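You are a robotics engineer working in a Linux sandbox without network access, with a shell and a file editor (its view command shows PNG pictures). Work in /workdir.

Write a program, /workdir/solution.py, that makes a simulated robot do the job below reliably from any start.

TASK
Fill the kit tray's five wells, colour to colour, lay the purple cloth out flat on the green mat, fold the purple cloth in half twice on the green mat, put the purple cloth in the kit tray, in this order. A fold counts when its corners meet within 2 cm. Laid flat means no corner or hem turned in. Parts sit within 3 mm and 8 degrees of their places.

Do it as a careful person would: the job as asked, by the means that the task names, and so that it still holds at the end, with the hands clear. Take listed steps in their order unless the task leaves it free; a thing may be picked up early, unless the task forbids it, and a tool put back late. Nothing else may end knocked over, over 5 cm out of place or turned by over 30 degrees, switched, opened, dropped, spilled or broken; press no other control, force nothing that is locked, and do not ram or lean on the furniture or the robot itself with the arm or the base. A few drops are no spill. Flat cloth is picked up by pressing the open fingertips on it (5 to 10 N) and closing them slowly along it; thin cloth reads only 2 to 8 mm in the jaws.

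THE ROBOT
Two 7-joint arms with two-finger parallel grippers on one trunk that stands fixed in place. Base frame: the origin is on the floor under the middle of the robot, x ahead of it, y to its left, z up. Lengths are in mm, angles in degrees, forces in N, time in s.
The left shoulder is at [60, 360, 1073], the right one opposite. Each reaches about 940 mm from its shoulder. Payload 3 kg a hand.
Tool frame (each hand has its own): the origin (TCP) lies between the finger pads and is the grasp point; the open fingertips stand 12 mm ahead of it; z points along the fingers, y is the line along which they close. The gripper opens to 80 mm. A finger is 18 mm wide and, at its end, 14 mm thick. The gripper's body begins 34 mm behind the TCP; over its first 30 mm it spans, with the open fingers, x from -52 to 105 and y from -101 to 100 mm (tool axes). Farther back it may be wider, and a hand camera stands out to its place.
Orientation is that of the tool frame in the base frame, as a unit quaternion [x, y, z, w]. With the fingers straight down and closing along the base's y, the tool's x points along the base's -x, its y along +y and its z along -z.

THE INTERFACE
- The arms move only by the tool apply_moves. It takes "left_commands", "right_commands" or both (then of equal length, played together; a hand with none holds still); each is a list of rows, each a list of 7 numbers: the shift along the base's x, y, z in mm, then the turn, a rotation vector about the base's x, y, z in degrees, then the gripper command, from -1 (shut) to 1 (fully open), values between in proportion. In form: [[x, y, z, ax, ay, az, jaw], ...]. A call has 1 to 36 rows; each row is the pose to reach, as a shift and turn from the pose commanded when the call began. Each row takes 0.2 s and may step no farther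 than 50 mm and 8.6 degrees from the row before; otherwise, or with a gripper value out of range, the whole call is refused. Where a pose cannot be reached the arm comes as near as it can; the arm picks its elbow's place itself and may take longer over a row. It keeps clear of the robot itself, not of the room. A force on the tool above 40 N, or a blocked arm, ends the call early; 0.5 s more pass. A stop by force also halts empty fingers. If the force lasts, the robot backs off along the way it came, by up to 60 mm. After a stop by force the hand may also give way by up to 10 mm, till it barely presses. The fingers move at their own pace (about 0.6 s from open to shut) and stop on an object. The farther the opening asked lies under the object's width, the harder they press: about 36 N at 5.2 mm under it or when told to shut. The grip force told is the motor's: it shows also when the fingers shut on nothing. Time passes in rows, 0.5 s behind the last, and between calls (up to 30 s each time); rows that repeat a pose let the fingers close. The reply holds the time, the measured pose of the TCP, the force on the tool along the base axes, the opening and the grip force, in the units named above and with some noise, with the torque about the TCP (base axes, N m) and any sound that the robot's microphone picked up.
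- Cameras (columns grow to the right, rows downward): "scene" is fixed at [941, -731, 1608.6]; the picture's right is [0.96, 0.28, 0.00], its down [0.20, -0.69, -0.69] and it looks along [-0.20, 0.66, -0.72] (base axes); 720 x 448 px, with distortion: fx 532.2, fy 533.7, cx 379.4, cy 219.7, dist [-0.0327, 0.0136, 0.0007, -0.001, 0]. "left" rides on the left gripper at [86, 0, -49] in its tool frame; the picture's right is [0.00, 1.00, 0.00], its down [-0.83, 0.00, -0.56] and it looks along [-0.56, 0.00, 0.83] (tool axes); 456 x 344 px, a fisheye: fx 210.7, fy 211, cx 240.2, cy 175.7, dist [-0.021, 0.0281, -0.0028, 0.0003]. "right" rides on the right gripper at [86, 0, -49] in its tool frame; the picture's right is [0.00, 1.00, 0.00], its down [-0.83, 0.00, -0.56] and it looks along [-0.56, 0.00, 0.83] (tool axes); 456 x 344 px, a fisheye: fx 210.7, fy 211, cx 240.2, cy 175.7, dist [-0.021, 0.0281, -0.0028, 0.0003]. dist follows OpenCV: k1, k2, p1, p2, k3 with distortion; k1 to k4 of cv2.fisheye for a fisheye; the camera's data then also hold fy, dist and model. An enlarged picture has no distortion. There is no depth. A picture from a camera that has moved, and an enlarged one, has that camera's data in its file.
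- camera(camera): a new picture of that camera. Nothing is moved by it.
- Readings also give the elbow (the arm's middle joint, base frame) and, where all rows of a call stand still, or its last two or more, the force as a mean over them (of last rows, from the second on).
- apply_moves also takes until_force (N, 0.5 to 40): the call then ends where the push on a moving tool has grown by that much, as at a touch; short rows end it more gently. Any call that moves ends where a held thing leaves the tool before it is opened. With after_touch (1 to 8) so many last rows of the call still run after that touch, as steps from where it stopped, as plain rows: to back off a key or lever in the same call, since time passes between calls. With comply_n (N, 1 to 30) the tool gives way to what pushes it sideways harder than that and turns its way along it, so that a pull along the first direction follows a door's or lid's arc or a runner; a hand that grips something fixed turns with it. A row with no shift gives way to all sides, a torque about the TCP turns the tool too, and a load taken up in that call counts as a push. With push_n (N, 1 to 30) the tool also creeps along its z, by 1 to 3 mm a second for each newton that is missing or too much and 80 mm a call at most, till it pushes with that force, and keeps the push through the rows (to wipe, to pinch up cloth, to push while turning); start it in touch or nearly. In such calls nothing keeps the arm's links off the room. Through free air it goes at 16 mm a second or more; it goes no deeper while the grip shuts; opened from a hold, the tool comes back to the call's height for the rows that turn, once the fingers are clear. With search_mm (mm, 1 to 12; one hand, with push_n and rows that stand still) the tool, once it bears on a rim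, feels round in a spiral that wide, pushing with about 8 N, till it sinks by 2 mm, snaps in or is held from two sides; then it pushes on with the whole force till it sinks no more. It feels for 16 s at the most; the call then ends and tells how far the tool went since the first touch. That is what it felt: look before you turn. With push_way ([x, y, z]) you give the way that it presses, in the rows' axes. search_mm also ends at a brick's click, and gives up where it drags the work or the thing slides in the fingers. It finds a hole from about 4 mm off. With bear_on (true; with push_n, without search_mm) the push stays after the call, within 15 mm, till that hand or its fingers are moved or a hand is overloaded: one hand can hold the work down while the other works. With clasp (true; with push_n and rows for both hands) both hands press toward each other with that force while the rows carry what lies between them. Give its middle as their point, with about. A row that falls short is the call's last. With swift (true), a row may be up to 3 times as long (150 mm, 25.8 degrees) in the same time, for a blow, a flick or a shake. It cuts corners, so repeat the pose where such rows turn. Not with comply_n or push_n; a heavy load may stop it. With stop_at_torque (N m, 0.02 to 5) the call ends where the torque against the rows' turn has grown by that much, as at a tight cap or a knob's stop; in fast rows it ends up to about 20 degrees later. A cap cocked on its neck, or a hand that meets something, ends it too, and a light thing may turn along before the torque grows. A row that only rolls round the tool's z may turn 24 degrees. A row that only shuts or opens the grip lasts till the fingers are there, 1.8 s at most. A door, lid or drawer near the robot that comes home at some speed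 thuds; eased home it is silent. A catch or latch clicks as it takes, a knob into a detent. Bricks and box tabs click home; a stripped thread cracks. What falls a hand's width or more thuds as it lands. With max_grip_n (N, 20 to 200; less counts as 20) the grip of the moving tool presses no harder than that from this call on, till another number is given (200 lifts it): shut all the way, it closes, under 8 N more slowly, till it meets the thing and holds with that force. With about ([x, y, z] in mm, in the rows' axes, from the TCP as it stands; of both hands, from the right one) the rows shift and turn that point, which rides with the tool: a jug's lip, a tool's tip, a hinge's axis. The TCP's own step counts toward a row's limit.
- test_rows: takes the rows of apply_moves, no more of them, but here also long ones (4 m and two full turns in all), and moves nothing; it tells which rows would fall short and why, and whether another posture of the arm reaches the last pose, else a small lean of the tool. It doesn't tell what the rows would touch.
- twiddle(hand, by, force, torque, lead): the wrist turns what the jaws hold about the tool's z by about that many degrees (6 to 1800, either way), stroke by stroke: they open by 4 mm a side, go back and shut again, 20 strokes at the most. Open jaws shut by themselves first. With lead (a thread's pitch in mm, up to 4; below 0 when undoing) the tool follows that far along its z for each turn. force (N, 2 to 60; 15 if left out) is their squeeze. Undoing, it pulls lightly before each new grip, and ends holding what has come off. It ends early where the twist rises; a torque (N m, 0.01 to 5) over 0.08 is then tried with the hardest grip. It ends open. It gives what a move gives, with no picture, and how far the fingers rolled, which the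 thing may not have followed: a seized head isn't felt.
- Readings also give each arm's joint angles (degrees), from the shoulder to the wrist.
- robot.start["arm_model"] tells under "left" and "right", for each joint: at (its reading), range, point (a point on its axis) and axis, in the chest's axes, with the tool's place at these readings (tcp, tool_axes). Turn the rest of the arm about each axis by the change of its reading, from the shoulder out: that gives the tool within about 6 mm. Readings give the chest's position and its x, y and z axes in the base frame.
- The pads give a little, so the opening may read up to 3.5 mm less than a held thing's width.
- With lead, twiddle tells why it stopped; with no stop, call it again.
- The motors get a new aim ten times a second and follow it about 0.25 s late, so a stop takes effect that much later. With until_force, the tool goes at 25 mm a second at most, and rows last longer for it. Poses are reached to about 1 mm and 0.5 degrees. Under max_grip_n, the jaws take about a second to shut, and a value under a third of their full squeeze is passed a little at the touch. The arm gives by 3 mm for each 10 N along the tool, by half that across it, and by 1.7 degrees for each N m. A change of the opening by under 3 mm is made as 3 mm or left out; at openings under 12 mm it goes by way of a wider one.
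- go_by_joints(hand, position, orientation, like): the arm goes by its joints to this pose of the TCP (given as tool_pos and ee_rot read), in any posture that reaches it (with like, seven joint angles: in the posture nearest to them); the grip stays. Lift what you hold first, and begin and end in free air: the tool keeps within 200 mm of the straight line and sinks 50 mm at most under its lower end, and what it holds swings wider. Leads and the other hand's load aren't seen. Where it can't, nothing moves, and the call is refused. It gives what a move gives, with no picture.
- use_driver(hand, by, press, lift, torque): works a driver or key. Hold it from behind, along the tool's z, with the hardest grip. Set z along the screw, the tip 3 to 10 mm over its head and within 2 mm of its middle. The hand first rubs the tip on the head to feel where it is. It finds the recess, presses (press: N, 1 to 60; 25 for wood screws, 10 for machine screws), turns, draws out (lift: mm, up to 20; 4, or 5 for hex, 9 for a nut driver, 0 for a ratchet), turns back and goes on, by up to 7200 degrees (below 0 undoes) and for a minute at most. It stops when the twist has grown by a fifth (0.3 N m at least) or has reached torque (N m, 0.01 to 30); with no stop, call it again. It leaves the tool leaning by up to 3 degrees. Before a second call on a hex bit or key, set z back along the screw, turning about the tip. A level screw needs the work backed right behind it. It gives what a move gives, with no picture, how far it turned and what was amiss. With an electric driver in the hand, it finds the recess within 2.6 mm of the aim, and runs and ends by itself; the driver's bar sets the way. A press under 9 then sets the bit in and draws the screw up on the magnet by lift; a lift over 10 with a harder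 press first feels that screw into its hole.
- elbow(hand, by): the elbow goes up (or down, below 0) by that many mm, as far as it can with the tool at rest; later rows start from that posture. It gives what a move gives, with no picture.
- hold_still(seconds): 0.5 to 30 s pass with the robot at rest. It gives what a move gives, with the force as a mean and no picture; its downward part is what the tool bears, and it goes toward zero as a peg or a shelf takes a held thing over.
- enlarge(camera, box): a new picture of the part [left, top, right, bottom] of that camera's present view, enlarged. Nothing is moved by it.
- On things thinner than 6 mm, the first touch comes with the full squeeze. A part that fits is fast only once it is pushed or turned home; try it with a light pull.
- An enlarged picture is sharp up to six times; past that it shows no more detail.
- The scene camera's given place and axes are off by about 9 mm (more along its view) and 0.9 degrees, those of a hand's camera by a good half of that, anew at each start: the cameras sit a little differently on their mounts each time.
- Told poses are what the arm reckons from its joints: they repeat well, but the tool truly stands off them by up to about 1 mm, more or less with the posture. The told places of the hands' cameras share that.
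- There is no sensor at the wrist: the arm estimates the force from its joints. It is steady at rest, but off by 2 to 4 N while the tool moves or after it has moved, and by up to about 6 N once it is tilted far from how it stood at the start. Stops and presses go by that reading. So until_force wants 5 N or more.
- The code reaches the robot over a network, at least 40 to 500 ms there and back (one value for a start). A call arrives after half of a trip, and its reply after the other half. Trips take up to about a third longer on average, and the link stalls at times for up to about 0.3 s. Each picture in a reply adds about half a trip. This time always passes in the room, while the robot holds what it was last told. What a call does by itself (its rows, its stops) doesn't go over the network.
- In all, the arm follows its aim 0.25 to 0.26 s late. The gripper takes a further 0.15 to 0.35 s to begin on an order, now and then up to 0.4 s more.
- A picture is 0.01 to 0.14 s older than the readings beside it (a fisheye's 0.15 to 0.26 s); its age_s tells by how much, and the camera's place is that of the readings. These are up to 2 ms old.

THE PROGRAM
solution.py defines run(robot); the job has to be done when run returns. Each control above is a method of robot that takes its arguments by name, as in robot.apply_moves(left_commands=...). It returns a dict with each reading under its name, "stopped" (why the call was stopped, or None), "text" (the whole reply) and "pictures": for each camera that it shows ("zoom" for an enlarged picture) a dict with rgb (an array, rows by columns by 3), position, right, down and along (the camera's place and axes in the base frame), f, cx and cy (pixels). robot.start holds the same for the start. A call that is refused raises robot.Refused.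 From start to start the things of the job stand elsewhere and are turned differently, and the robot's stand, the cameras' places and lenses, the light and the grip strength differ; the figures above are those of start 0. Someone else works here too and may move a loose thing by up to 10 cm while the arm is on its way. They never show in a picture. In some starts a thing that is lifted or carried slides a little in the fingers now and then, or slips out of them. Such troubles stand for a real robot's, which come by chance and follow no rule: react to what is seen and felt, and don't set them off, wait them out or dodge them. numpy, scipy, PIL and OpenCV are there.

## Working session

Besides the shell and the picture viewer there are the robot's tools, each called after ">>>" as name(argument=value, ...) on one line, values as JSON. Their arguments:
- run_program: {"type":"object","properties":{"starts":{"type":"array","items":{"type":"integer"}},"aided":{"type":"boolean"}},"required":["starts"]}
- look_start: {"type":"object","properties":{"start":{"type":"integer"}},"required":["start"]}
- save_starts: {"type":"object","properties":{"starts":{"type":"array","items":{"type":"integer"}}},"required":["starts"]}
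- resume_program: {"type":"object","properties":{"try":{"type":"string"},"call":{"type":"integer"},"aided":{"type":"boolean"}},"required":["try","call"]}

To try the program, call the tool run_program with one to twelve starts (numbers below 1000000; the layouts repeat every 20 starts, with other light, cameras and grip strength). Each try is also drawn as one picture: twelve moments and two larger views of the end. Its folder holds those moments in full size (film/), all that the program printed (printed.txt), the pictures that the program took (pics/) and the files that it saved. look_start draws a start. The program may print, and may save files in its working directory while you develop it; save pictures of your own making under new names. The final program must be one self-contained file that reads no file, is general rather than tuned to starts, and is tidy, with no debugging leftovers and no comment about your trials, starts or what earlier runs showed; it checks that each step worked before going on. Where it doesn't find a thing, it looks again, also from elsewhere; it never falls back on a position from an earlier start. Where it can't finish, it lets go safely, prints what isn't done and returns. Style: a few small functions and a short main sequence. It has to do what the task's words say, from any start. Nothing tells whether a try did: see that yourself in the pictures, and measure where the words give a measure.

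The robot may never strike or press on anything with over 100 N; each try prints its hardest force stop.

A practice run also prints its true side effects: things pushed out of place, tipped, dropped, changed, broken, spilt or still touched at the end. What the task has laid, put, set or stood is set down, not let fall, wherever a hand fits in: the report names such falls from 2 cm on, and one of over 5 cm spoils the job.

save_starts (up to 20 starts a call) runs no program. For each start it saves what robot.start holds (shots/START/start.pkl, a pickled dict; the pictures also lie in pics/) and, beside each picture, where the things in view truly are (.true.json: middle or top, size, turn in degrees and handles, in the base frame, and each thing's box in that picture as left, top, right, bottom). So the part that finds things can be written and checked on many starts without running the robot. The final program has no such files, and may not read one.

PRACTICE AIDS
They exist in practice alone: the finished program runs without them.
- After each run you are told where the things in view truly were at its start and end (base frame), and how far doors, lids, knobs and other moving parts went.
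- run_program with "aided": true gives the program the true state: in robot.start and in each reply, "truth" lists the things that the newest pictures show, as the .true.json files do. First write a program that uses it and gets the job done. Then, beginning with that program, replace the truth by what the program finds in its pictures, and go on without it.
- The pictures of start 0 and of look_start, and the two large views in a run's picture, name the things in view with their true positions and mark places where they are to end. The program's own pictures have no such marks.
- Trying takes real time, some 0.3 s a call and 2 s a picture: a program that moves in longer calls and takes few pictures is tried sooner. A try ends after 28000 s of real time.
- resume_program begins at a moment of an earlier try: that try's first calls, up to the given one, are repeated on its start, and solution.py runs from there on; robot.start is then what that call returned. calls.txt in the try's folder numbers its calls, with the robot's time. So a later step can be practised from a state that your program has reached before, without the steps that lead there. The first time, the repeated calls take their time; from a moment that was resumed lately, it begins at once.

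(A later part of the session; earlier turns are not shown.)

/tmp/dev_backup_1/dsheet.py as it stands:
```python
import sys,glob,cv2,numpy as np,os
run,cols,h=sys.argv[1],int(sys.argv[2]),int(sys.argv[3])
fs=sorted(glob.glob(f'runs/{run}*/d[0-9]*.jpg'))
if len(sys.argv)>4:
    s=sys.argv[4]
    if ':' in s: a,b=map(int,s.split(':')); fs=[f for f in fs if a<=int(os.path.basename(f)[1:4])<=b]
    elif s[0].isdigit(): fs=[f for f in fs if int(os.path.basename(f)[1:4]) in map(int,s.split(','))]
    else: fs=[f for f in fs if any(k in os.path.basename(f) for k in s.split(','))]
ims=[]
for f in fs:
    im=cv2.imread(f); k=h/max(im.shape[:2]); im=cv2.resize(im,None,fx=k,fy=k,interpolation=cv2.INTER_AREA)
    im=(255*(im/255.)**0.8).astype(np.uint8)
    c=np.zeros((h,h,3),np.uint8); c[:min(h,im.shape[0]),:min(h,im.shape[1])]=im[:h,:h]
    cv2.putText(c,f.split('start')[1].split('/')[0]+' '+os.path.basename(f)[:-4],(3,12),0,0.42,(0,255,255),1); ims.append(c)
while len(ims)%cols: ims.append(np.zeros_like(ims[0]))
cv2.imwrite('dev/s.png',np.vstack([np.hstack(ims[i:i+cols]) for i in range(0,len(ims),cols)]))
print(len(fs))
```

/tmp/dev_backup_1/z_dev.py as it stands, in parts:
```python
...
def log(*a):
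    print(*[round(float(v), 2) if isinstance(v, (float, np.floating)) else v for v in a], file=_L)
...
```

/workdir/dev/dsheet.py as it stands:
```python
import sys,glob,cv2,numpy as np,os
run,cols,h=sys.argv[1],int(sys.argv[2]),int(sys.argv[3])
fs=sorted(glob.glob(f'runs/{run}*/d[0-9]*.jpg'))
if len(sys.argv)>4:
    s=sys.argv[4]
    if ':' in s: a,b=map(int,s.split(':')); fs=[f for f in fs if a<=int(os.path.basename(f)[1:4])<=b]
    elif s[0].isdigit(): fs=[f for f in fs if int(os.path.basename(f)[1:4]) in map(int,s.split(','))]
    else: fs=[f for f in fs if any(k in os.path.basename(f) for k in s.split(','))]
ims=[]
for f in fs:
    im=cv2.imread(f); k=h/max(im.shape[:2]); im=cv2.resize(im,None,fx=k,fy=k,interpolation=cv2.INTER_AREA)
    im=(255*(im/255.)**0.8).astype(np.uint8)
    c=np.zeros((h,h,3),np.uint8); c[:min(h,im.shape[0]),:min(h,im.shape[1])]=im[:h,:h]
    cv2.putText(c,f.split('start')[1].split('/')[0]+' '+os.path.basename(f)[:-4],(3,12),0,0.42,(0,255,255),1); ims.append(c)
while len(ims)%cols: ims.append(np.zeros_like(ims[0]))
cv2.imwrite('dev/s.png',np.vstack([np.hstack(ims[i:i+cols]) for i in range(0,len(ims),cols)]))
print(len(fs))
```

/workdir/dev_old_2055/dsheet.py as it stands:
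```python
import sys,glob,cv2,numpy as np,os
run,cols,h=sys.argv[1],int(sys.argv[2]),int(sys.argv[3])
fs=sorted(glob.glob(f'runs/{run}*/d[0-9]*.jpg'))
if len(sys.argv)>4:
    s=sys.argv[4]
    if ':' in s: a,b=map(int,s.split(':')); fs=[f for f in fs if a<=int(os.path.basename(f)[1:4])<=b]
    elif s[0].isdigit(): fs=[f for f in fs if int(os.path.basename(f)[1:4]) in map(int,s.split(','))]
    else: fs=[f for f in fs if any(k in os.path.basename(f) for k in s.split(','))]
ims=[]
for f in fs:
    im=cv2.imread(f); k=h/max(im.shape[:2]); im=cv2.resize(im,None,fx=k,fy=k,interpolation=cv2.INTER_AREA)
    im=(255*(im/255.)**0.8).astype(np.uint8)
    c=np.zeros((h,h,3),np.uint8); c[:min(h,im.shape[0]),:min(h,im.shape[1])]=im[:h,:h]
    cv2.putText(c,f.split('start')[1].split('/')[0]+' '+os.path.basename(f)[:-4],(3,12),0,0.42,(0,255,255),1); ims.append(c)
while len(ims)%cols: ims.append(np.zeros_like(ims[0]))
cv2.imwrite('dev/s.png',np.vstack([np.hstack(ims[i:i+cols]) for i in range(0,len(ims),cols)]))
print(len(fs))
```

>>> run_program(starts=[5,6,7,9,10,11,12,14], aided=true)

```text
start 5: the program ran to its end; ended at 422 s after 200 calls; force stops 0; side effects: none; picture: runs/054_start5/film.png
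truly, at the start (base frame, mm): air bulb middle [655.0, -312.0, 784.0], turned -97.0 degrees; pocket spray middle [604.0, -82.0, 790.0], turned -96.0 degrees; gel pot middle [591.0, -17.0, 763.0], turned -67.0 degrees; key brush middle [587.0, -189.0, 781.0], turned -67.0 degrees; lens pen middle [559.0, -141.0, 773.0], turned -87.0 degrees; purple cloth middle [796.0, -354.0, 760.0], its own corners [[742.0, -428.0, 742.0], [810.0, -380.0, 741.0], [921.0, -359.0, 741.0], [690.0, -272.0, 741.0]], 31% lying open; green mat top [885.0, 360.0, 740.0], turned -90.0 degrees; kit tray top [745.0, -110.0, 744.0], turned -90.0 degrees; portable drive middle [660.0, -510.0, 748.0], turned -86.0 degrees; flat mailing box left front ear middle [644.0, -601.0, 741.0], turned to -0.0 degrees (shut 90.0, open 0.0); kit tray middle [776.0, -110.0, 753.0], turned -90.0 degrees
truly, at the end (base frame, mm): air bulb middle [872.0, -36.0, 788.0], turned -90.0 degrees; pocket spray middle [872.0, -82.0, 794.0], turned -30.0 degrees; gel pot middle [873.0, -125.0, 767.0], turned -4.0 degrees; key brush middle [871.0, -164.0, 785.0], turned -31.0 degrees; lens pen middle [872.0, -195.0, 777.0], turned -49.0 degrees; purple cloth middle [675.0, 237.0, 744.0], its own corners [[661.0, 155.0, 741.0], [503.0, 296.0, 720.0], [567.0, 156.0, 741.0], [833.0, 213.0, 768.0]], 48% lying open; green mat top [885.0, 360.0, 740.0], turned -90.0 degrees; kit tray top [745.0, -110.0, 744.0], turned -90.0 degrees; portable drive middle [660.0, -510.0, 748.0], turned -86.0 degrees; flat mailing box left front ear middle [644.0, -601.0, 741.0], turned to -0.0 degrees (shut 90.0, open 0.0); usb hub middle [800.0, -510.0, 749.0], turned -95.0 degrees; flat mailing box left side middle [740.0, -601.0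, 741.0], turned to 0.0 degrees (shut 90.0, open 0.0)
truly, parts that move: flat mailing box left front ear turns from 90 (shut) to 0 (open) degrees: -0 at the start, -0 to -0 on the way, -0 at the end; flat mailing box left side turns from 90 (shut) to 0 (open) degrees: 0 at the start, 0 to 0 on the way, 0 at the end; flat mailing box left back ear turns from 90 (shut) to 0 (open) degrees: 0 at the start, 0 to 0 on the way, 0 at the end; flat mailing box left lid wing turns from 90 (shut) to 0 (open) degrees: 0 at the start, 0 to 0 on the way, 0 at the end
the purple cloth does not lie flat

start 6: the program ran to its end; ended at 564 s after 232 calls; force stops 0; side effects: none; picture: runs/054_start6/film.png
truly, at the start (base frame, mm): air bulb middle [610.0, -271.0, 784.0], turned -67.0 degrees; pocket spray middle [577.0, -91.0, 790.0], turned -83.0 degrees; gel pot middle [579.0, -18.0, 763.0], turned -101.0 degrees; key brush middle [601.0, -198.0, 781.0], turned -118.0 degrees; lens pen middle [566.0, -155.0, 773.0], turned -78.0 degrees; purple cloth middle [796.0, -354.0, 760.0], its own corners [[742.0, -428.0, 742.0], [810.0, -380.0, 741.0], [921.0, -359.0, 741.0], [690.0, -272.0, 741.0]], 31% lying open; green mat top [885.0, 360.0, 740.0], turned -90.0 degrees; kit tray top [745.0, -110.0, 744.0], turned -90.0 degrees; portable drive middle [660.0, -510.0, 748.0], turned -86.0 degrees; flat mailing box left front ear middle [644.0, -601.0, 741.0], turned to -0.0 degrees (shut 90.0, open 0.0); usb hub middle [800.0, -510.0, 749.0], turned -95.0 degrees; flat mailing box left side middle [740.0, -601.0, 741.0], turned to 0.0 degrees (shut 90.0, open 0.0); kit tray middle [776.0, -110.0, 753.0], turned -90.0 degrees; blue t-shirt middle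 [804.0, 554.0, 786.0], its own corners (two of the hem, then the upper outer ends) [[902.0, 511.0, 742.0], [870.0, 530.0, 741.0], [900.0, 594.0, 770.0], [900.0, 579.0, 744.0]], the middle of its top edge [745.0, 576.0, 819.0], 12% lying open
truly, at the end (base frame, mm): air bulb middle [872.0, -36.0, 788.0], turned -84.0 degrees; pocket spray middle [871.0, -81.0, 794.0], turned -21.0 degrees; gel pot middle [872.0, -124.0, 767.0], turned -33.0 degrees; key brush middle [872.0, -163.0, 785.0], turned -82.0 degrees; lens pen middle [872.0, -195.0, 777.0], turned -39.0 degrees; purple cloth middle [633.0, 224.0, 742.0], its own corners [[801.0, 259.0, 749.0], [565.0, 179.0, 741.0], [502.0, 285.0, 669.0], [553.0, 247.0, 745.0]], 36% lying open; green mat top [885.0, 360.0, 740.0], turned -90.0 degrees; kit tray top [745.0, -110.0, 744.0], turned -90.0 degrees; portable drive middle [660.0, -510.0, 748.0], turned -86.0 degrees; flat mailing box left front ear middle [644.0, -601.0, 741.0], turned to -0.0 degrees (shut 90.0, open 0.0); usb hub middle [800.0, -510.0, 749.0], turned -95.0 degrees; flat mailing box left side middle [740.0, -601.0, 741.0], turned to 0.0 degrees (shut 90.0, open 0.0)
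truly, parts that move: flat mailing box left front ear turns from 90 (shut) to 0 (open) degrees: -0 at the start, -0 to -0 on the way, -0 at the end; flat mailing box left side turns from 90 (shut) to 0 (open) degrees: 0 at the start, 0 to 0 on the way, 0 at the end; flat mailing box left back ear turns from 90 (shut) to 0 (open) degrees: 0 at the start, 0 to 0 on the way, 0 at the end; flat mailing box left lid wing turns from 90 (shut) to 0 (open) degrees: 0 at the start, 0 to 0 on the way, 0 at the end; flat mailing box inner wall turns from 90 (shut) to 0 (open) degrees: 0 at the start, 0 to 0 on the way, 0 at the end; flat mailing box wall top turns from 90 (shut) to 0 (open) degrees: -0 at the start, -0 to -0 on the way, -0 at the end; flat mailing box front wall turns from 90 (shut) to 0 (open) degrees: -0 at the start, -0 to -0 on the way, -0 at the end
the purple cloth does not lie flat

start 7: the program ran to its end; ended at 774 s after 332 calls; force stops 0; side effects: none; picture: runs/054_start7/film.png
truly, at the start (base frame, mm): air bulb middle [597.0, -274.0, 784.0], turned -99.0 degrees; pocket spray middle [587.0, -97.0, 790.0], turned -66.0 degrees; gel pot middle [576.0, -15.0, 763.0], turned -82.0 degrees; key brush middle [603.0, -195.0, 781.0], turned -91.0 degrees; lens pen middle [620.0, -145.0, 773.0], turned -66.0 degrees; purple cloth middle [796.0, -354.0, 760.0], its own corners [[742.0, -428.0, 742.0], [810.0, -381.0, 741.0], [921.0, -359.0, 741.0], [690.0, -273.0, 741.0]], 31% lying open; green mat top [885.0, 360.0, 740.0], turned -90.0 degrees; kit tray top [745.0, -110.0, 744.0], turned -90.0 degrees; portable drive middle [660.0, -510.0, 748.0], turned -86.0 degrees
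truly, at the end (base frame, mm): air bulb middle [871.0, -35.0, 788.0], turned -99.0 degrees; pocket spray middle [872.0, -82.0, 794.0], turned -13.0 degrees; gel pot middle [871.0, -124.0, 767.0], turned -29.0 degrees; key brush middle [872.0, -163.0, 785.0], turned -54.0 degrees; lens pen middle [872.0, -196.0, 777.0], turned 19.0 degrees; purple cloth middle [741.0, -111.0, 748.0], its own corners [[673.0, -184.0, 755.0], [666.0, -178.0, 745.0], [669.0, -169.0, 747.0], [668.0, -181.0, 751.0]], 27% lying open; green mat top [885.0, 360.0, 740.0], turned -90.0 degrees; kit tray top [745.0, -110.0, 744.0], turned -90.0 degrees; kit tray middle [776.0, -110.0, 753.0], turned -90.0 degrees; blue t-shirt middle [804.0, 554.0, 786.0], its own corners (two of the hem, then the upper outer ends) [[902.0, 510.0, 742.0], [870.0, 529.0, 741.0], [901.0, 593.0, 770.0], [900.0, 579.0, 744.0]], the middle of its top edge [745.0, 575.0, 819.0], 12% lying open; portable drive middle [660.0, -510.0, 748.0], turned -86.0 degrees; usb hub middle [800.0, -510.0, 749.0], turned -95.0 degrees
truly, parts that move: flat mailing box left front ear turns from 90 (shut) to 0 (open) degrees: -0 at the start, -0 to -0 on the way, -0 at the end; flat mailing box left side turns from 90 (shut) to 0 (open) degrees: 0 at the start, 0 to 0 on the way, 0 at the end; flat mailing box left back ear turns from 90 (shut) to 0 (open) degrees: 0 at the start, 0 to 0 on the way, 0 at the end; flat mailing box left lid wing turns from 90 (shut) to 0 (open) degrees: 0 at the start, 0 to 0 on the way, 0 at the end

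start 9: the program ran to its end; ended at 699 s after 313 calls; force stops 0; side effects: none; picture: runs/054_start9/film.png
truly, at the start (base frame, mm): air bulb middle [627.0, -278.0, 784.0], turned -70.0 degrees; pocket spray middle [611.0, -89.0, 790.0], turned -80.0 degrees; gel pot middle [579.0, -16.0, 763.0], turned -70.0 degrees; key brush middle [586.0, -207.0, 781.0], turned -108.0 degrees; lens pen middle [566.0, -165.0, 773.0], turned -96.0 degrees; purple cloth middle [796.0, -354.0, 760.0], its own corners [[742.0, -428.0, 742.0], [810.0, -381.0, 741.0], [921.0, -359.0, 741.0], [690.0, -273.0, 741.0]], 31% lying open; green mat top [885.0, 360.0, 740.0], turned -90.0 degrees; kit tray top [745.0, -110.0, 744.0], turned -90.0 degrees; portable drive middle [660.0, -510.0, 748.0], turned -86.0 degrees; flat mailing box left front ear middle [643.0, -601.0, 741.0], turned to -0.0 degrees (shut 90.0, open 0.0); usb hub middle [800.0, -510.0, 749.0], turned -95.0 degrees; flat mailing box left side middle [740.0, -601.0, 741.0], turned to 0.0 degrees (shut 90.0, open 0.0)
truly, at the end (base frame, mm): air bulb middle [870.0, -35.0, 788.0], turned -106.0 degrees; pocket spray middle [871.0, -82.0, 794.0], turned -83.0 degrees; gel pot middle [872.0, -125.0, 767.0], turned -32.0 degrees; key brush middle [872.0, -163.0, 785.0], turned -70.0 degrees; lens pen middle [872.0, -196.0, 777.0], turned -35.0 degrees; purple cloth middle [741.0, -114.0, 748.0], its own corners [[666.0, -184.0, 748.0], [672.0, -185.0, 756.0], [671.0, -181.0, 745.0], [669.0, -180.0, 746.0]], 26% lying open; green mat top [885.0, 360.0, 740.0], turned -90.0 degrees; kit tray top [745.0, -111.0, 744.0], turned -90.0 degrees; kit tray middle [776.0, -110.0, 753.0],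 turned -90.0 degrees; blue t-shirt middle [804.0, 554.0, 786.0], its own corners (two of the hem, then the upper outer ends) [[902.0, 510.0, 742.0], [870.0, 529.0, 741.0], [901.0, 593.0, 770.0], [900.0, 579.0, 744.0]], the middle of its top edge [745.0, 575.0, 819.0], 12% lying open; portable drive middle [660.0, -510.0, 748.0], turned -86.0 degrees; usb hub middle [800.0, -510.0, 749.0], turned -95.0 degrees
truly, parts that move: flat mailing box left front ear turns from 90 (shut) to 0 (open) degrees: -0 at the start, -0 to -0 on the way, -0 at the end; flat mailing box left side turns from 90 (shut) to 0 (open) degrees: 0 at the start, 0 to 0 on the way, 0 at the end; flat mailing box left back ear turns from 90 (shut) to 0 (open) degrees: 0 at the start, 0 to 0 on the way, 0 at the end; flat mailing box left lid wing turns from 90 (shut) to 0 (open) degrees: 0 at the start, 0 to 0 on the way, 0 at the end

start 10: the program ran to its end; ended at 447 s after 215 calls; force stops 0; side effects: kit cloth on the floor; picture: runs/054_start10/film.png
truly, at the start (base frame, mm): air bulb middle [619.0, -269.0, 784.0], turned -98.0 degrees; pocket spray middle [614.0, -86.0, 790.0], turned -94.0 degrees; gel pot middle [582.0, -10.0, 763.0], turned -92.0 degrees; key brush middle [572.0, -185.0, 781.0], turned -103.0 degrees; lens pen middle [597.0, -129.0, 773.0], turned -89.0 degrees; purple cloth middle [796.0, -354.0, 760.0], its own corners [[742.0, -428.0, 742.0], [810.0, -381.0, 741.0], [921.0, -359.0, 741.0], [690.0, -273.0, 741.0]], 31% lying open; green mat top [885.0, 360.0, 740.0], turned -90.0 degrees; kit tray top [745.0, -110.0, 744.0], turned -90.0 degrees; portable drive middle [660.0, -510.0, 748.0], turned -86.0 degrees; flat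 mailing box left front ear middle [643.0, -601.0, 741.0], turned to -0.0 degrees (shut 90.0, open 0.0); usb hub middle [800.0, -510.0, 749.0], turned -95.0 degrees; flat mailing box left side middle [740.0, -601.0, 741.0], turned to 0.0 degrees (shut 90.0, open 0.0); flat mailing box inner wall middle [594.0, -725.0, 741.0], turned to 0.0 degrees (shut 90.0, open 0.0); flat mailing box wall top middle [620.0, -725.0, 741.0], turned to -0.0 degrees (shut 90.0, open 0.0); flat mailing box front wall middle [646.0, -725.0, 741.0], turned to -0.0 degrees (shut 90.0, open 0.0); flat mailing box left back ear middle [834.0, -601.0, 741.0], turned to 0.0 degrees (shut 90.0, open 0.0)
truly, at the end (base frame, mm): air bulb middle [871.0, -36.0, 788.0], turned -130.0 degrees; pocket spray middle [871.0, -81.0, 794.0], turned 28.0 degrees; gel pot middle [871.0, -125.0, 767.0], turned -55.0 degrees; key brush middle [871.0, -163.0, 785.0], turned -69.0 degrees; lens pen middle [872.0, -196.0, 777.0], turned -2.0 degrees; purple cloth middle [547.0, 238.0, 16.0], its own corners [[506.0, 74.0, 1.0], [544.0, 286.0, 1.0], [563.0, 401.0, 18.0], [550.0, 216.0, 38.0]], 24% lying open; green mat top [885.0, 360.0, 740.0], turned -90.0 degrees; kit tray top [745.0, -110.0, 744.0], turned -90.0 degrees; kit tray middle [776.0, -110.0, 753.0], turned -90.0 degrees; blue t-shirt middle [804.0, 554.0, 786.0], its own corners (two of the hem, then the upper outer ends) [[902.0, 510.0, 742.0], [870.0, 529.0, 741.0], [901.0, 593.0, 770.0], [900.0, 579.0, 744.0]], the middle of its top edge [745.0, 575.0, 819.0], 12% lying open
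truly, parts that move: flat mailing box left front ear turns from 90 (shut) to 0 (open) degrees: -0 at the start, -0 to -0 on the way, -0 at the end; flat mailing box left side turns from 90 (shut) to 0 (open) degrees: 0 at the start, 0 to 0 on the way, 0 at the end; flat mailing box inner wall turns from 90 (shut) to 0 (open) degrees: 0 at the start, 0 to 0 on the way, 0 at the end; flat mailing box wall top turns from 90 (shut) to 0 (open) degrees: -0 at the start, -0 to -0 on the way, -0 at the end; flat mailing box front wall turns from 90 (shut) to 0 (open) degrees: -0 at the start, -0 to -0 on the way, -0 at the end; flat mailing box left back ear turns from 90 (shut) to 0 (open) degrees: 0 at the start, 0 to 0 on the way, 0 at the end; flat mailing box left lid wing turns from 90 (shut) to 0 (open) degrees: 0 at the start, 0 to 0 on the way, 0 at the end
the purple cloth was not found

start 11: the program ran to its end; ended at 628 s after 277 calls; force stops 0; side effects: none; picture: runs/054_start11/film.png
truly, at the start (base frame, mm): air bulb middle [642.0, -302.0, 784.0], turned -101.0 degrees; pocket spray middle [609.0, -97.0, 790.0], turned -84.0 degrees; gel pot middle [591.0, -36.0, 763.0], turned -74.0 degrees; key brush middle [603.0, -224.0, 781.0], turned -100.0 degrees; lens pen middle [585.0, -171.0, 773.0], turned -104.0 degrees; purple cloth middle [796.0, -354.0, 760.0], its own corners [[742.0, -428.0, 742.0], [810.0, -380.0, 741.0], [921.0, -359.0, 741.0], [690.0, -272.0, 741.0]], 31% lying open; green mat top [885.0, 360.0, 740.0], turned -90.0 degrees; kit tray top [745.0, -110.0, 744.0], turned -90.0 degrees; portable drive middle [660.0, -510.0, 748.0], turned -86.0 degrees
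truly, at the end (base frame, mm): air bulb middle [871.0, -35.0, 788.0], turned -134.0 degrees; pocket spray middle [872.0, -81.0, 794.0], turned -36.0 degrees; gel pot middle [871.0, -123.0, 767.0], turned -9.0 degrees; key brush middle [872.0, -162.0, 785.0], turned -60.0 degrees; lens pen middle [873.0, -194.0, 777.0], turned -58.0 degrees; purple cloth middle [741.0, -115.0, 748.0], its own corners [[672.0, -188.0, 751.0], [667.0, -182.0, 745.0], [670.0, -176.0, 748.0], [665.0, -186.0, 750.0]], 26% lying open; green mat top [885.0, 360.0, 740.0], turned -90.0 degrees; kit tray top [745.0, -110.0, 744.0], turned -90.0 degrees; kit tray middle [776.0, -110.0, 753.0], turned -90.0 degrees; blue t-shirt middle [804.0, 554.0, 786.0], its own corners (two of the hem, then the upper outer ends) [[902.0, 511.0, 742.0], [870.0, 530.0, 741.0], [900.0, 594.0, 770.0], [900.0, 579.0, 744.0]], the middle of its top edge [745.0, 576.0, 819.0], 12% lying open; portable drive middle [660.0, -510.0, 748.0], turned -86.0 degrees; usb hub middle [800.0, -510.0, 749.0], turned -95.0 degrees
truly, parts that move: flat mailing box left front ear turns from 90 (shut) to 0 (open) degrees: -0 at the start, -0 to -0 on the way, -0 at the end; flat mailing box left side turns from 90 (shut) to 0 (open) degrees: 0 at the start, 0 to 0 on the way, 0 at the end; flat mailing box left back ear turns from 90 (shut) to 0 (open) degrees: 0 at the start, 0 to 0 on the way, 0 at the end; flat mailing box left lid wing turns from 90 (shut) to 0 (open) degrees: 0 at the start, 0 to 0 on the way, 0 at the end

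start 12: the program ran to its end; ended at 680 s after 266 calls; force stops 0; side effects: none; picture: runs/054_start12/film.png
truly, at the start (base frame, mm): air bulb middle [624.0, -265.0, 784.0], turned -101.0 degrees; pocket spray middle [608.0, -85.0, 790.0], turned -88.0 degrees; gel pot middle [601.0, -29.0, 763.0], turned -99.0 degrees; key brush middle [567.0, -188.0, 781.0], turned -79.0 degrees; lens pen middle [613.0, -148.0, 773.0], turned -97.0 degrees; purple cloth middle [796.0, -354.0, 760.0], its own corners [[742.0, -428.0, 742.0], [810.0, -381.0, 741.0], [921.0, -359.0, 741.0], [690.0, -273.0, 741.0]], 31% lying open; green mat top [885.0, 360.0, 740.0], turned -90.0 degrees; kit tray top [745.0, -110.0, 744.0], turned -90.0 degrees; portable drive middle [660.0, -510.0, 748.0], turned -86.0 degrees; flat mailing box left front ear middle [643.0, -601.0, 741.0], turned to -0.0 degrees (shut 90.0, open 0.0)
truly, at the end (base frame, mm): air bulb middle [872.0, -36.0, 788.0], turned -138.0 degrees; pocket spray middle [871.0, -82.0, 794.0], turned -15.0 degrees; gel pot middle [873.0, -125.0, 767.0], turned -25.0 degrees; key brush middle [871.0, -164.0, 785.0], turned -44.0 degrees; lens pen middle [871.0, -196.0, 777.0], turned 13.0 degrees; purple cloth middle [728.0, -111.0, 750.0], its own corners [[653.0, -168.0, 758.0], [660.0, -175.0, 767.0], [654.0, -180.0, 745.0], [659.0, -183.0, 747.0]], 26% lying open; green mat top [885.0, 360.0, 740.0], turned -90.0 degrees; kit tray top [745.0, -110.0, 744.0], turned -90.0 degrees; kit tray middle [776.0, -110.0, 753.0], turned -90.0 degrees; blue t-shirt middle [804.0, 554.0, 786.0], its own corners (two of the hem, then the upper outer ends) [[902.0, 510.0, 742.0], [870.0, 529.0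, 741.0], [901.0, 593.0, 770.0], [900.0, 579.0, 744.0]], the middle of its top edge [745.0, 575.0, 819.0], 12% lying open; portable drive middle [660.0, -510.0, 748.0], turned -86.0 degrees; usb hub middle [800.0, -510.0, 749.0], turned -95.0 degrees
truly, parts that move: flat mailing box left front ear turns from 90 (shut) to 0 (open) degrees: -0 at the start, -0 to -0 on the way, -0 at the end; flat mailing box left side turns from 90 (shut) to 0 (open) degrees: 0 at the start, 0 to 0 on the way, 0 at the end; flat mailing box left back ear turns from 90 (shut) to 0 (open) degrees: 0 at the start, 0 to 0 on the way, 0 at the end; flat mailing box left lid wing turns from 90 (shut) to 0 (open) degrees: 0 at the start, 0 to 0 on the way, 0 at the end

start 14: the program ran to its end; ended at 518 s after 221 calls; force stops 0; side effects: none; picture: runs/054_start14/film.png
truly, at the start (base frame, mm): air bulb middle [655.0, -328.0, 784.0], turned -53.0 degrees; pocket spray middle [586.0, -89.0, 790.0], turned -89.0 degrees; gel pot middle [603.0, -22.0, 763.0], turned -92.0 degrees; key brush middle [614.0, -244.0, 781.0], turned -118.0 degrees; lens pen middle [581.0, -175.0, 773.0], turned -84.0 degrees; purple cloth middle [796.0, -354.0, 760.0], its own corners [[742.0, -428.0, 742.0], [810.0, -380.0, 741.0], [921.0, -359.0, 741.0], [690.0, -272.0, 741.0]], 31% lying open; green mat top [885.0, 360.0, 740.0], turned -90.0 degrees; kit tray top [745.0, -110.0, 744.0], turned -90.0 degrees; portable drive middle [660.0, -510.0, 748.0], turned -86.0 degrees; flat mailing box left front ear middle [644.0, -601.0, 741.0], turned to -0.0 degrees (shut 90.0, open 0.0); kit tray middle [776.0, -110.0, 753.0], turned -90.0 degrees
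truly, at the end (base frame, mm): air bulb middle [871.0, -35.0, 788.0], turned -83.0 degrees; pocket spray middle [871.0, -81.0, 794.0], turned -52.0 degrees; gel pot middle [871.0, -124.0, 767.0], turned -18.0 degrees; key brush middle [872.0, -163.0, 785.0], turned -77.0 degrees; lens pen middle [872.0, -194.0, 777.0], turned -53.0 degrees; purple cloth middle [674.0, 237.0, 742.0], its own corners [[672.0, 354.0, 742.0], [498.0, 300.0, 717.0], [564.0, 149.0, 750.0], [758.0, 180.0, 761.0]], 67% lying open; green mat top [885.0, 360.0, 740.0], turned -90.0 degrees; kit tray top [745.0, -110.0, 744.0], turned -90.0 degrees; portable drive middle [660.0, -510.0, 748.0], turned -86.0 degrees; flat mailing box left front ear middle [644.0, -601.0, 741.0], turned to -0.0 degrees (shut 90.0, open 0.0); usb hub middle [800.0, -510.0, 749.0], turned -95.0 degrees; flat mailing box left side middle [740.0, -601.0, 741.0], turned to 0.0 degrees (shut 90.0, open 0.0)
truly, parts that move: flat mailing box left front ear turns from 90 (shut) to 0 (open) degrees: -0 at the start, -0 to -0 on the way, -0 at the end; flat mailing box left side turns from 90 (shut) to 0 (open) degrees: 0 at the start, 0 to 0 on the way, 0 at the end; flat mailing box left back ear turns from 90 (shut) to 0 (open) degrees: 0 at the start, 0 to 0 on the way, 0 at the end; flat mailing box left lid wing turns from 90 (shut) to 0 (open) degrees: 0 at the start, 0 to 0 on the way, 0 at the end
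the purple cloth does not lie flat
```

```bash
cd /workdir && cat > dev/cl.sh <<'EOF'
# usage: cl.sh run [width] -> condensed log of the cloth stage
cd /workdir; sed -n '/^BENCH/,$p' runs/$1/log.txt | grep -v -e '^#' -e MOUNT -e resumed | sed 's/^sheet \(\[[^]]*\]\) \([^ ]*\) \(\[[^]]*\]\).*/sheet \1 \2 \3/; s/ gaps / g/' | tr '\n' '|' | sed 's/saved //g; s/|d\([0-9]*\)_see/\nd\1/g; s/d[0-9]*_corner|//g;  s/d[0-9]*_shut|//g; s/d[0-9]*_laid|//g; s/  */ /g; s/\([0-9][0-9][0-9]\)\.[0-9]*/\1/g; s/\([0-9][0-9]\.[0-9]\)[0-9]/\1/g; s/, /,/g; s/\[ /[/g; s/ \]/]/g; s/\. / /g' | cut -c1-${2:-330}; echo
EOF
for s in 5 6 10 14; do echo "=== $s"; sh dev/cl.sh 054_start$s 300; done
```

```text
=== 5
BENCH [528,13.2,-0.12]
d016|corner 4.41 [697 -273] -23.4 right [725 -286 753 6.33 0 -60.2 30.]|refined [692 -274] -23.1|spread None
d018|sheet [585 214] 17.0 [290 275]|flat? 20.3 [0 10.6 14.8 0.] [0 10.6 0 0.] 0.64|TRUTH [[527,50,741],[521,316,649],[637,361,741],[734,167,749]] 758 0.72 g[281,217,237,154,329,278]
d019|corner 11.9 [751 124] 130 left [731 148 753 -17.5 0 -58.0 30.]|refined [752 125] 129|spread None
d021|sheet [665 211] 40.3 [251 270]|flat? 8.86 [4.05 21.5 10.7 0.] [0 21.5 0 0.] 0.76|TRUTH [[662,371,759],[505,243,692],[652,26,741],[829,211,760]] 766 0.8 g[213,256,231,266,345,332]
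d022|corner 12.7 [817 169] 144 left [791 187 753 -13.2 0 -68.0 30.]|refined [816 169] 144|spread None
d024|sheet [671 260] 12.4 [248 187]|flat? 45.6 [3.71 3.23 100 0.] [3.71 3.23 100 0.] 0.44|TRUTH [[584,278,753],[471,133,707],[608,364,744],[779,209,767]] 768 0.5 g[189,231,207,271,89,322]
d025|corner 11.0 [795 174] 121 left [778 200 753 -12.4 0 -43.9 30.]|refined [791 171] 112|spread None
d027|sheet [687 217] -19.1 [287 151]|flat? 37.6 [0 71 26.4 5.97] [0 71 26.4 5.97] 0.45|TRUTH [[661,155,741],[503,296,720],[567,156,741],[833,213,768]] 768 0.48 g[212,273,183,155,94,343]|TROUBLE the purple cloth does not lie flat|

=== 6
BENCH [528,12.2,0.08]
d016|corner 3.54 [693 -272] -24.3 right [722 -285 753 6.42 0 -59.2 30.]|refined [691 -272] -24.4|spread None
d018|sheet [580 214] 16.3 [290 275]|flat? 20.7 [0 10.0 13.7 0.] [0 10.0 0 0.] 0.63|TRUTH [[520,51,735],[519,316,646],[635,362,741],[729,166,749]] 758 0.71 g[279,217,238,156,331,277]
d019|corner 10.7 [743 117] 126 left [725 142 753 -18.0 0 -54.8 30.]|refined [747 121] 126|spread None
d021|sheet [674 216] 34.9 [251 279]|flat? 9.5 [6.89 22.2 6.3 0.] [0 22.2 0 0.] 0.8|TRUTH [[674,379,760],[499,259,705],[645,33,741],[834,219,761]] 763 0.82 g[219,265,226,271,347,341]
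d022|corner 2.35 [694 397] -100 left [688 367 753 0.66 0 191 30.]|refined [690 397] -96.1|spread None
d024|sheet [645 170] -24.5 [287 290]|flat? 173 [0 223 11.0 0.35] [0 223 11.0 0.] 0.36|TRUTH [[825,216,763],[567,344,756],[505,231,657],[574,169,741]] 763 0.41 g[288,125,256,162,337,175]
d025|corner 13.8 [831 216] 140 left [807 236 753 -9.39 0 -59.8 30.]|refined [834 224] 149|spread None
d027|sheet [702 111] -10.5 [289 290]|flat? 232 [0 267 53.9 7.23] [0 267 53.9 7.23] 0.28|TRUTH [[801,259,749],[565,179,741],[502,285,669],[553,247,745]] 760 0.36 g[249,99,248,142,310,69]|TROUBLE the purple cloth does not lie flat|

=== 10
BENCH [528,13.6,0.35]
d016|corner 3.57 [694 -272] -23.6 right [723 -284 755 6.51 0 -59.8 30.]|refined [690 -273] -22.9|spread None
d018|sheet [582 216] 17.1 [290 276]|flat? 21.6 [0 9.69 14.5 0.] [0 9.69 0 0.] 0.64|TRUTH [[522,51,737],[522,315,645],[634,362,741],[730,167,749]] 758 0.71 g[279,217,238,154,330,275]
d019|corner 11.2 [746 122] 128 left [727 146 755 -17.7 0 -56.0 30.]|refined [748 124] 127
d021|corner 8.29 [739 119] 131 left [716 145 755 -18.1 0 -59.7 38.]|refined [742 121] 132
d023|corner 7.45 [730 120] 131 left [709 143 755 -18.4 0 -60.0 30.]|refined [732 122] 133
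d025|corner 8.61 [716 127] 131 left [693 153 755 -18.0 0 -59.4 38.]|refined [718 127] 132
d027|corner 5.98 [604 406] -107 left [592 368 755 0.94 0 198 46.]|refined [604 407] -109
d029
d030
d031
d032
d033|TROUBLE the purple cloth was not found|

=== 14
BENCH [528,12.3,-0.25]
d016|corner 2.71 [693 -271] -24.7 right [721 -284 753 6.49 0 -58.7 30.]|refined [690 -273] -23.2|spread None
d018|sheet [582 212] 16.1 [290 276]|flat? 21.1 [0 11.0 15.7 0.] [0 11.0 0 0.] 0.63|TRUTH [[521,50,738],[521,316,648],[636,358,741],[731,165,750]] 758 0.71 g[280,215,239,153,328,278]
d019|corner 11.9 [745 116] 127 left [726 141 753 -18.1 0 -55.8 30.]|refined [748 125] 127
d021|corner 8.77 [735 113] 129 left [713 140 753 -18.5 0 -57.8 38.]|refined [737 118] 128|spread None
d023|sheet [659 217] 40.0 [279 221]|flat? 4.96 [9 19.6 7.67 0.] [0 19.6 0 0.] 0.68|TRUTH [[690,395,741],[506,209,692],[595,96,749],[756,204,770]] 770 0.72 g[266,195,204,154,313,261]
d024|corner 8.29 [814 195] 150 left [787 210 753 -11.5 0 -72.3 30.]|refined [814 205] 154|spread None
d026|sheet [637 212] -34.4 [274 251]|flat? 11.0 [0 22 7.27 2.07] [0 22 7.27 0.] 0.71|TRUTH [[656,37,741],[525,223,651],[584,368,741],[779,242,741]] 759 0.75 g[244,232,239,180,338,270]
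d027|corner 8.19 [815 199] 158 left [787 210 753 -11.5 0 -80.0 30.]|refined [815 203] 157
d029|corner 8.76 [804 203] 160 left [771 214 753 -11.5 0 -82.1 38.]|refined [804 205] 159|spread None
d031|sheet [659 247] 22.4 [256 222]|flat? 14.2 [2.88 8.05 33.6 0.] [0 8.05 33.6 0.] 0.63|TRUTH [[672,354,742],[498,300,717],[564,149,750],[758,180,761]] 764 0.67 g[183,196,195,168,231,289]|TROUBLE the purple cloth does not lie flat|
```

```bash
cd /workdir && for s in 7 9 11 12; do echo "=== $s"; sh dev/cl.sh 054_start$s 330 | grep -v -e '^d[0-9]*|sheet [^|]*$' ; done
```

```text
=== 7
BENCH [527,19.4,-0.23]
d016|corner 2.89 [696 -272] -24.7 right [724 -285 755 6.41 0 -58.8 30.]|refined [691 -276] -24.0|spread None
d018|sheet [584 220] 14.5 [290 277]|flat? 23.2 [0 9.69 20.4 0.] [0 9.69 20.4 0.] 0.64|TRUTH [[523,57,739],[530,321,656],[636,365,741],[732,170,743]] 757 0.72 g[276,217,237,142,328,266]
d019|corner 7.12 [744 115] 126 left [725 140 755 -18.2 0 -54.4 30.]|refined [743 115] 125
d021|corner 7.37 [734 123] 128 left [712 151 755 -17.7 0 -55.9 38.]|refined [734 123] 128
d023|corner 8.27 [722 136] 130 left [702 159 755 -17.3 0 -58.1 30.]|refined [722 135] 130|spread None
d025|sheet [669 242] 26.2 [278 235]|flat? 11.0 [2.21 30.9 3.39 0.] [0 30.9 0 0.] 0.74|TRUTH [[742,412,745],[496,284,712],[579,111,748],[821,184,741]] 757 0.79 g[279,252,241,195,342,341]
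d026|corner 8.47 [816 183] 148 left [789 199 755 -12.4 0 -71.1 30.]|refined [816 180] 147|spread None
d028|sheet [643 222] -48.1 [276 249]|flat? 27.4 [0 6.07 9.68 44.2] [0 0 9.68 44.2] 0.7|TRUTH [[647,36,741],[527,245,660],[590,312,741],[781,229,743]] 759 0.74 g[254,208,234,122,281,267]
d029|corner 7.03 [817 189] 154 left [789 203 755 -12.1 0 -76.5 30.]|refined [817 191] 154|spread None
d031|sheet [613 205] -45.7 [275 276]|flat? 4.62 [0 3.18 9.15 3.74] [0 0 0 0.] 0.74|TRUTH [[619,405,742],[525,210,617],[611,10,741],[825,203,741]] 753 0.8 g[249,288,288,250,395,324]
d032|sheet [704 223] -7.62 [286 277]|flat? 5.82 [1.61 7.86 1.32 9.83] [0 0 0 0.] 0.95|TRUTH [[588,385,743],[541,99,750],[830,72,741],[871,359,741]] 753 0.95 g[289,289,284,290,395,420]
d033|sheet [712 224] -2.69 [287 281]|flat? 8.27 [2.75 6.74 5.3 13.6] [0 0 0 0.] 0.96|TRUTH [[586,380,743],[557,89,751],[852,81,741],[872,366,741]] 755 0.96 g[292,285,286,295,400,419]
d034|sheet [652 217] -0.41 [287 280]|laid left [544 348] [509 359] [520 340] [35.4 -10.6]|laid right [574 62.0] [507 77.8] [522 96.7] [67.4 -15.4]|kept True|TRUTH [[545,351,743],[562,67,754],[572,62,745],[542,351,741]] 756 0.5 g[284,290,3,14,290,285]
d039|sheet [625 207] 3.66 [144 290]|folded [6.93 9.3] [10.2 18.3] [4.3 0.49 4.96 0.] 4.96|TRUTH [[544,351,743],[562,66,753],[572,61,744],[541,351,741]] 756 0.5 g[285,291,3,14,291,286]
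d042|sheet [650 183] -1.17 [290 143]|laid left [575 237] [506 258] [519 245] [69.2 -21.5]|laid right [595 94.9] [503 113] [522 127] [91.5 -18.6]|kept True|TRUTH [[581,90,749],[588,92,741],[587,103,743],[578,90,744]] 761 0.26 g[10,15,5,11,15,10]
d047|sheet [643 169] 5.76 [149 149]|folded [10.1 4.94] [13.6 10.2] [2.13 0.8 1.1 5.14] 5.14|TRUTH [[579,89,747],[585,92,741],[585,103,743],[576,89,743]] 760 0.27 g[9,16,5,11,15,9]
d048|sheet [578 186] -0.94 [149 148]|d050_shut
d051|sheet [743 -108] -2.61 [150 156]|stowed [-111 -81.5] [46.1 82.5]|TRUTH [[673,-184,755],[666,-178,745],[669,-169,747],[668,-181,751]] 760 0.27 g[13,12,7,9,17,7]|

=== 9
BENCH [530,14.8,0.38]
d016|corner 3.15 [696 -274] -24.2 right [724 -286 755 6.27 0 -59.4 30.]|refined [691 -274] -23.8|spread None
d018|sheet [584 217] 17.7 [290 275]|flat? 17.1 [0 10.3 30.7 0.] [0 10.3 30.7 0.] 0.61|TRUTH [[524,51,740],[521,316,647],[610,342,741],[733,168,748]] 758 0.69 g[280,213,239,132,303,277]
d019|corner 10.4 [748 124] 127 left [729 149 755 -17.4 0 -54.7 30.]|refined [749 124] 126|spread None
d021|sheet [623 206] 42.2 [278 282]|flat? 5.54 [4.27 0.64 7.53 0.] [0 0 0 0.] 0.78|TRUTH [[628,403,742],[526,209,627],[617,6,741],[833,201,742]] 751 0.84 g[247,291,287,249,397,327]
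d022|sheet [709 208] 5.43 [288 282]|flat? 5.45 [10.3 0.64 5.65 2.12] [0 0 0 0.] 0.97|TRUTH [[838,364,742],[548,337,748],[587,50,741],[874,76,741]] 751 0.97 g[291,288,290,289,401,417]
d025|sheet [648 217] 0.77 [288 283]|d027_shut
d032|sheet [649 217] 1.1 [288 282]|laid left [534 342] [502 355] [518 336] [31.8 -13.5]|laid right [551 52.7] [507 73.0] [524 92.1] [43.6 -20.5]|kept True|TRUTH [[534,344,741],[534,345,746],[548,53,743],[543,52,741]] 752 0.5 g[5,5,292,292,291,293]
d037|sheet [610 204] 2.44 [143 293]|folded [5.41 10.4] [7.02 16.7] [1.83 0.64 0.96 0.] 3.22|TRUTH [[532,345,741],[532,346,747],[548,53,743],[543,52,741]] 752 0.51 g[6,5,293,293,292,294]
d039|sheet [653 182] 0.36 [293 142]|laid left [573 239] [505 252] [519 240] [67.3 -13.6]|laid right [588 94.5] [506 109] [523 122] [81.2 -15.4]|kept True|TRUTH [[577,90,742],[580,89,750],[590,94,741],[586,96,742]] 759 0.27 g[8,4,10,14,13,12]
d044|sheet [639 172] 8.47 [150 149]|folded [9.45 5.63] [12 9.2] [2.29 0.99 3.35 1.04] 3.35|TRUTH [[575,89,742],[577,89,750],[587,94,741],[583,95,742]] 759 0.27 g[8,4,10,14,13,11]
d045|sheet [578 182] 0.34 [150 148]|d047_shut
d048|sheet [744 -111] -0.34 [155 154]|stowed [-111 -78.9] [46.4 79.1]|TRUTH [[666,-184,748],[672,-185,756],[671,-181,745],[669,-180,746]] 763 0.26 g[10,2,5,11,6,11]|

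=== 11
BENCH [529,14.4,-0.1]
d016|corner 3.62 [692 -274] -23.6 right [720 -286 753 6.32 0 -60.0 30.]|refined [690 -271] -24.0|spread None
d018|sheet [585 219] 15.6 [290 276]|flat? 19.4 [0 11 14.4 0.] [0 11 0 0.] 0.64|TRUTH [[521,54,736],[523,323,650],[639,362,741],[731,166,750]] 758 0.71 g[282,216,238,152,329,279]
d019|corner 10.7 [746 118] 125 left [728 143 753 -17.9 0 -53.1 30.]|refined [747 122] 124|spread None
d021|sheet [615 207] -45.9 [279 281]|flat? 5.83 [0 2.66 8.58 2.56] [0 0 0 0.] 0.76|TRUTH [[620,406,741],[523,210,617],[612,6,741],[825,203,742]] 754 0.81 g[251,290,288,254,400,326]
d022|sheet [709 219] -5.4 [290 282]|flat? 4.76 [1.87 8.19 0.35 9.09] [0 0 0 0.] 0.97|TRUTH [[584,376,741],[550,87,749],[842,70,741],[868,360,741]] 753 0.95 g[291,291,284,292,400,419]
d025|sheet [648 215] 0.51 [290 285]|laid left [547 347] [502 355] [520 336] [44.6 -8.31]|laid right [570 58.] [505 73.0] [523 92.0] [65.8 -14.9]|kept True|TRUTH [[549,347,744],[564,54,748],[568,57,742],[545,348,742]] 755 0.51 g[293,291,4,7,290,294]
d030|sheet [628 204] 3.34 [145 296]|folded [6.03 13.5] [9.4 22.0] [2.97 0.82 2.7 0.87] 4.56|TRUTH [[548,347,744],[564,54,748],[568,57,742],[543,348,742]] 755 0.51 g[293,292,5,7,290,294]
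d032|sheet [654 179] -0.76 [296 144]|laid left [574 238] [507 254] [520 240] [67.6 -16.2]|laid right [587 93.3] [505 109] [523 122] [81.9 -15.7]|kept True|TRUTH [[578,89,747],[583,93,741],[584,99,743],[572,88,744]] 761 0.27 g[8,16,6,6,12,12]
d037|sheet [644 167] 3.54 [151 150]|folded [9.22 5.64] [12.3 9.99] [0.37 0.32 1.52 4.96] 4.96|TRUTH [[576,88,747],[582,92,741],[582,98,743],[571,87,744]] 761 0.27 g[9,15,5,6,12,12]
d038|sheet [581 181] -0.19 [151 150]|d040_shut
d041|sheet [741 -112] -1.17 [153 156]|stowed [-115 -81.1] [45.6 80.1]|TRUTH [[672,-188,751],[667,-182,745],[670,-176,748],[665,-186,750]] 759 0.26 g[9,11,7,7,12,6]|

=== 12
BENCH [529,12.6,-0.03]
d016|corner 3.04 [695 -273] -24.9 right [723 -287 753 6.28 0 -58.7 30.]|refined [691 -275] -24.5|spread None
d018|sheet [580 217] 15.2 [290 276]|flat? 22.1 [0 10.3 14.4 0.] [0 10.3 0 0.] 0.62|TRUTH [[520,55,737],[521,323,649],[639,363,741],[731,168,749]] 757 0.71 g[282,215,239,154,330,279]
d019|corner 9.64 [742 119] 127 left [723 143 753 -18.0 0 -55.8 30.]|refined [747 124] 127|spread None
d021|sheet [611 200] 43.1 [276 282]|flat? 6.7 [2.88 1.4 2.75 0.] [0 0 0 0.] 0.75|TRUTH [[618,402,741],[524,205,617],[612,2,741],[825,199,743]] 746 0.81 g[251,290,289,253,400,326]
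d022|sheet [708 207] 3.61 [286 283]|flat? 5.64 [11.0 2.73 3.82 1.76] [0 0 0 0.] 0.97|TRUTH [[847,361,741],[554,343,748],[586,53,741],[872,71,743]] 748 0.97 g[293,286,291,291,403,418]
d023|sheet [651 214] 0.59 [286 281]|laid left [553 368] [506 355] [520 336] [46.9 13.5]|laid right [536 81.2] [509 71.5] [523 90.5] [27.6 9.72]|kept True|TRUTH [[549,371,741],[544,375,748],[538,80,743],[535,80,741]] 754 0.5 g[9,3,291,295,291,295]
d028|sheet [611 225] -1.84 [144 293]|folded [6.7 10.0] [8.51 18.6] [0 1.4 1.91 0.] 4.39|TRUTH [[547,371,741],[542,375,748],[537,80,743],[534,80,741]] 754 0.5 g[9,3,291,295,291,295]
d030|sheet [653 180] -0.59 [293 143]|laid left [569 243] [507 253] [520 240] [62.2 -9.83]|laid right [582 98.7] [505 109] [523 122] [76.5 -10.8]|kept True|TRUTH [[568,95,742],[568,92,749],[584,97,741],[580,99,742]] 762 0.28 g[7,4,12,18,16,15]
d035|sheet [626 173] 4.06 [160 149]|folded [20.0 5.25] [21.5 6.81] [4.59 2.34 1.91 0.] 4.59|TRUTH [[551,99,741],[557,94,745],[581,97,741],[577,100,742]] 754 0.29 g[8,5,26,24,30,21]
d036|sheet [584 180] 0.57 [160 149]|d038_shut
d039|sheet [731 -109] -2.76 [150 155]|stowed [-129 -81.3] [30.1 85.1]|TRUTH [[653,-168,758],[660,-175,767],[654,-180,745],[659,-183,747]] 772 0.26 g[13,6,19,23,17,21]|
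```

```bash
cd /workdir && python3 dev/dsheet.py '054_start[569]' 6 300 18:23
```

```text
18
```

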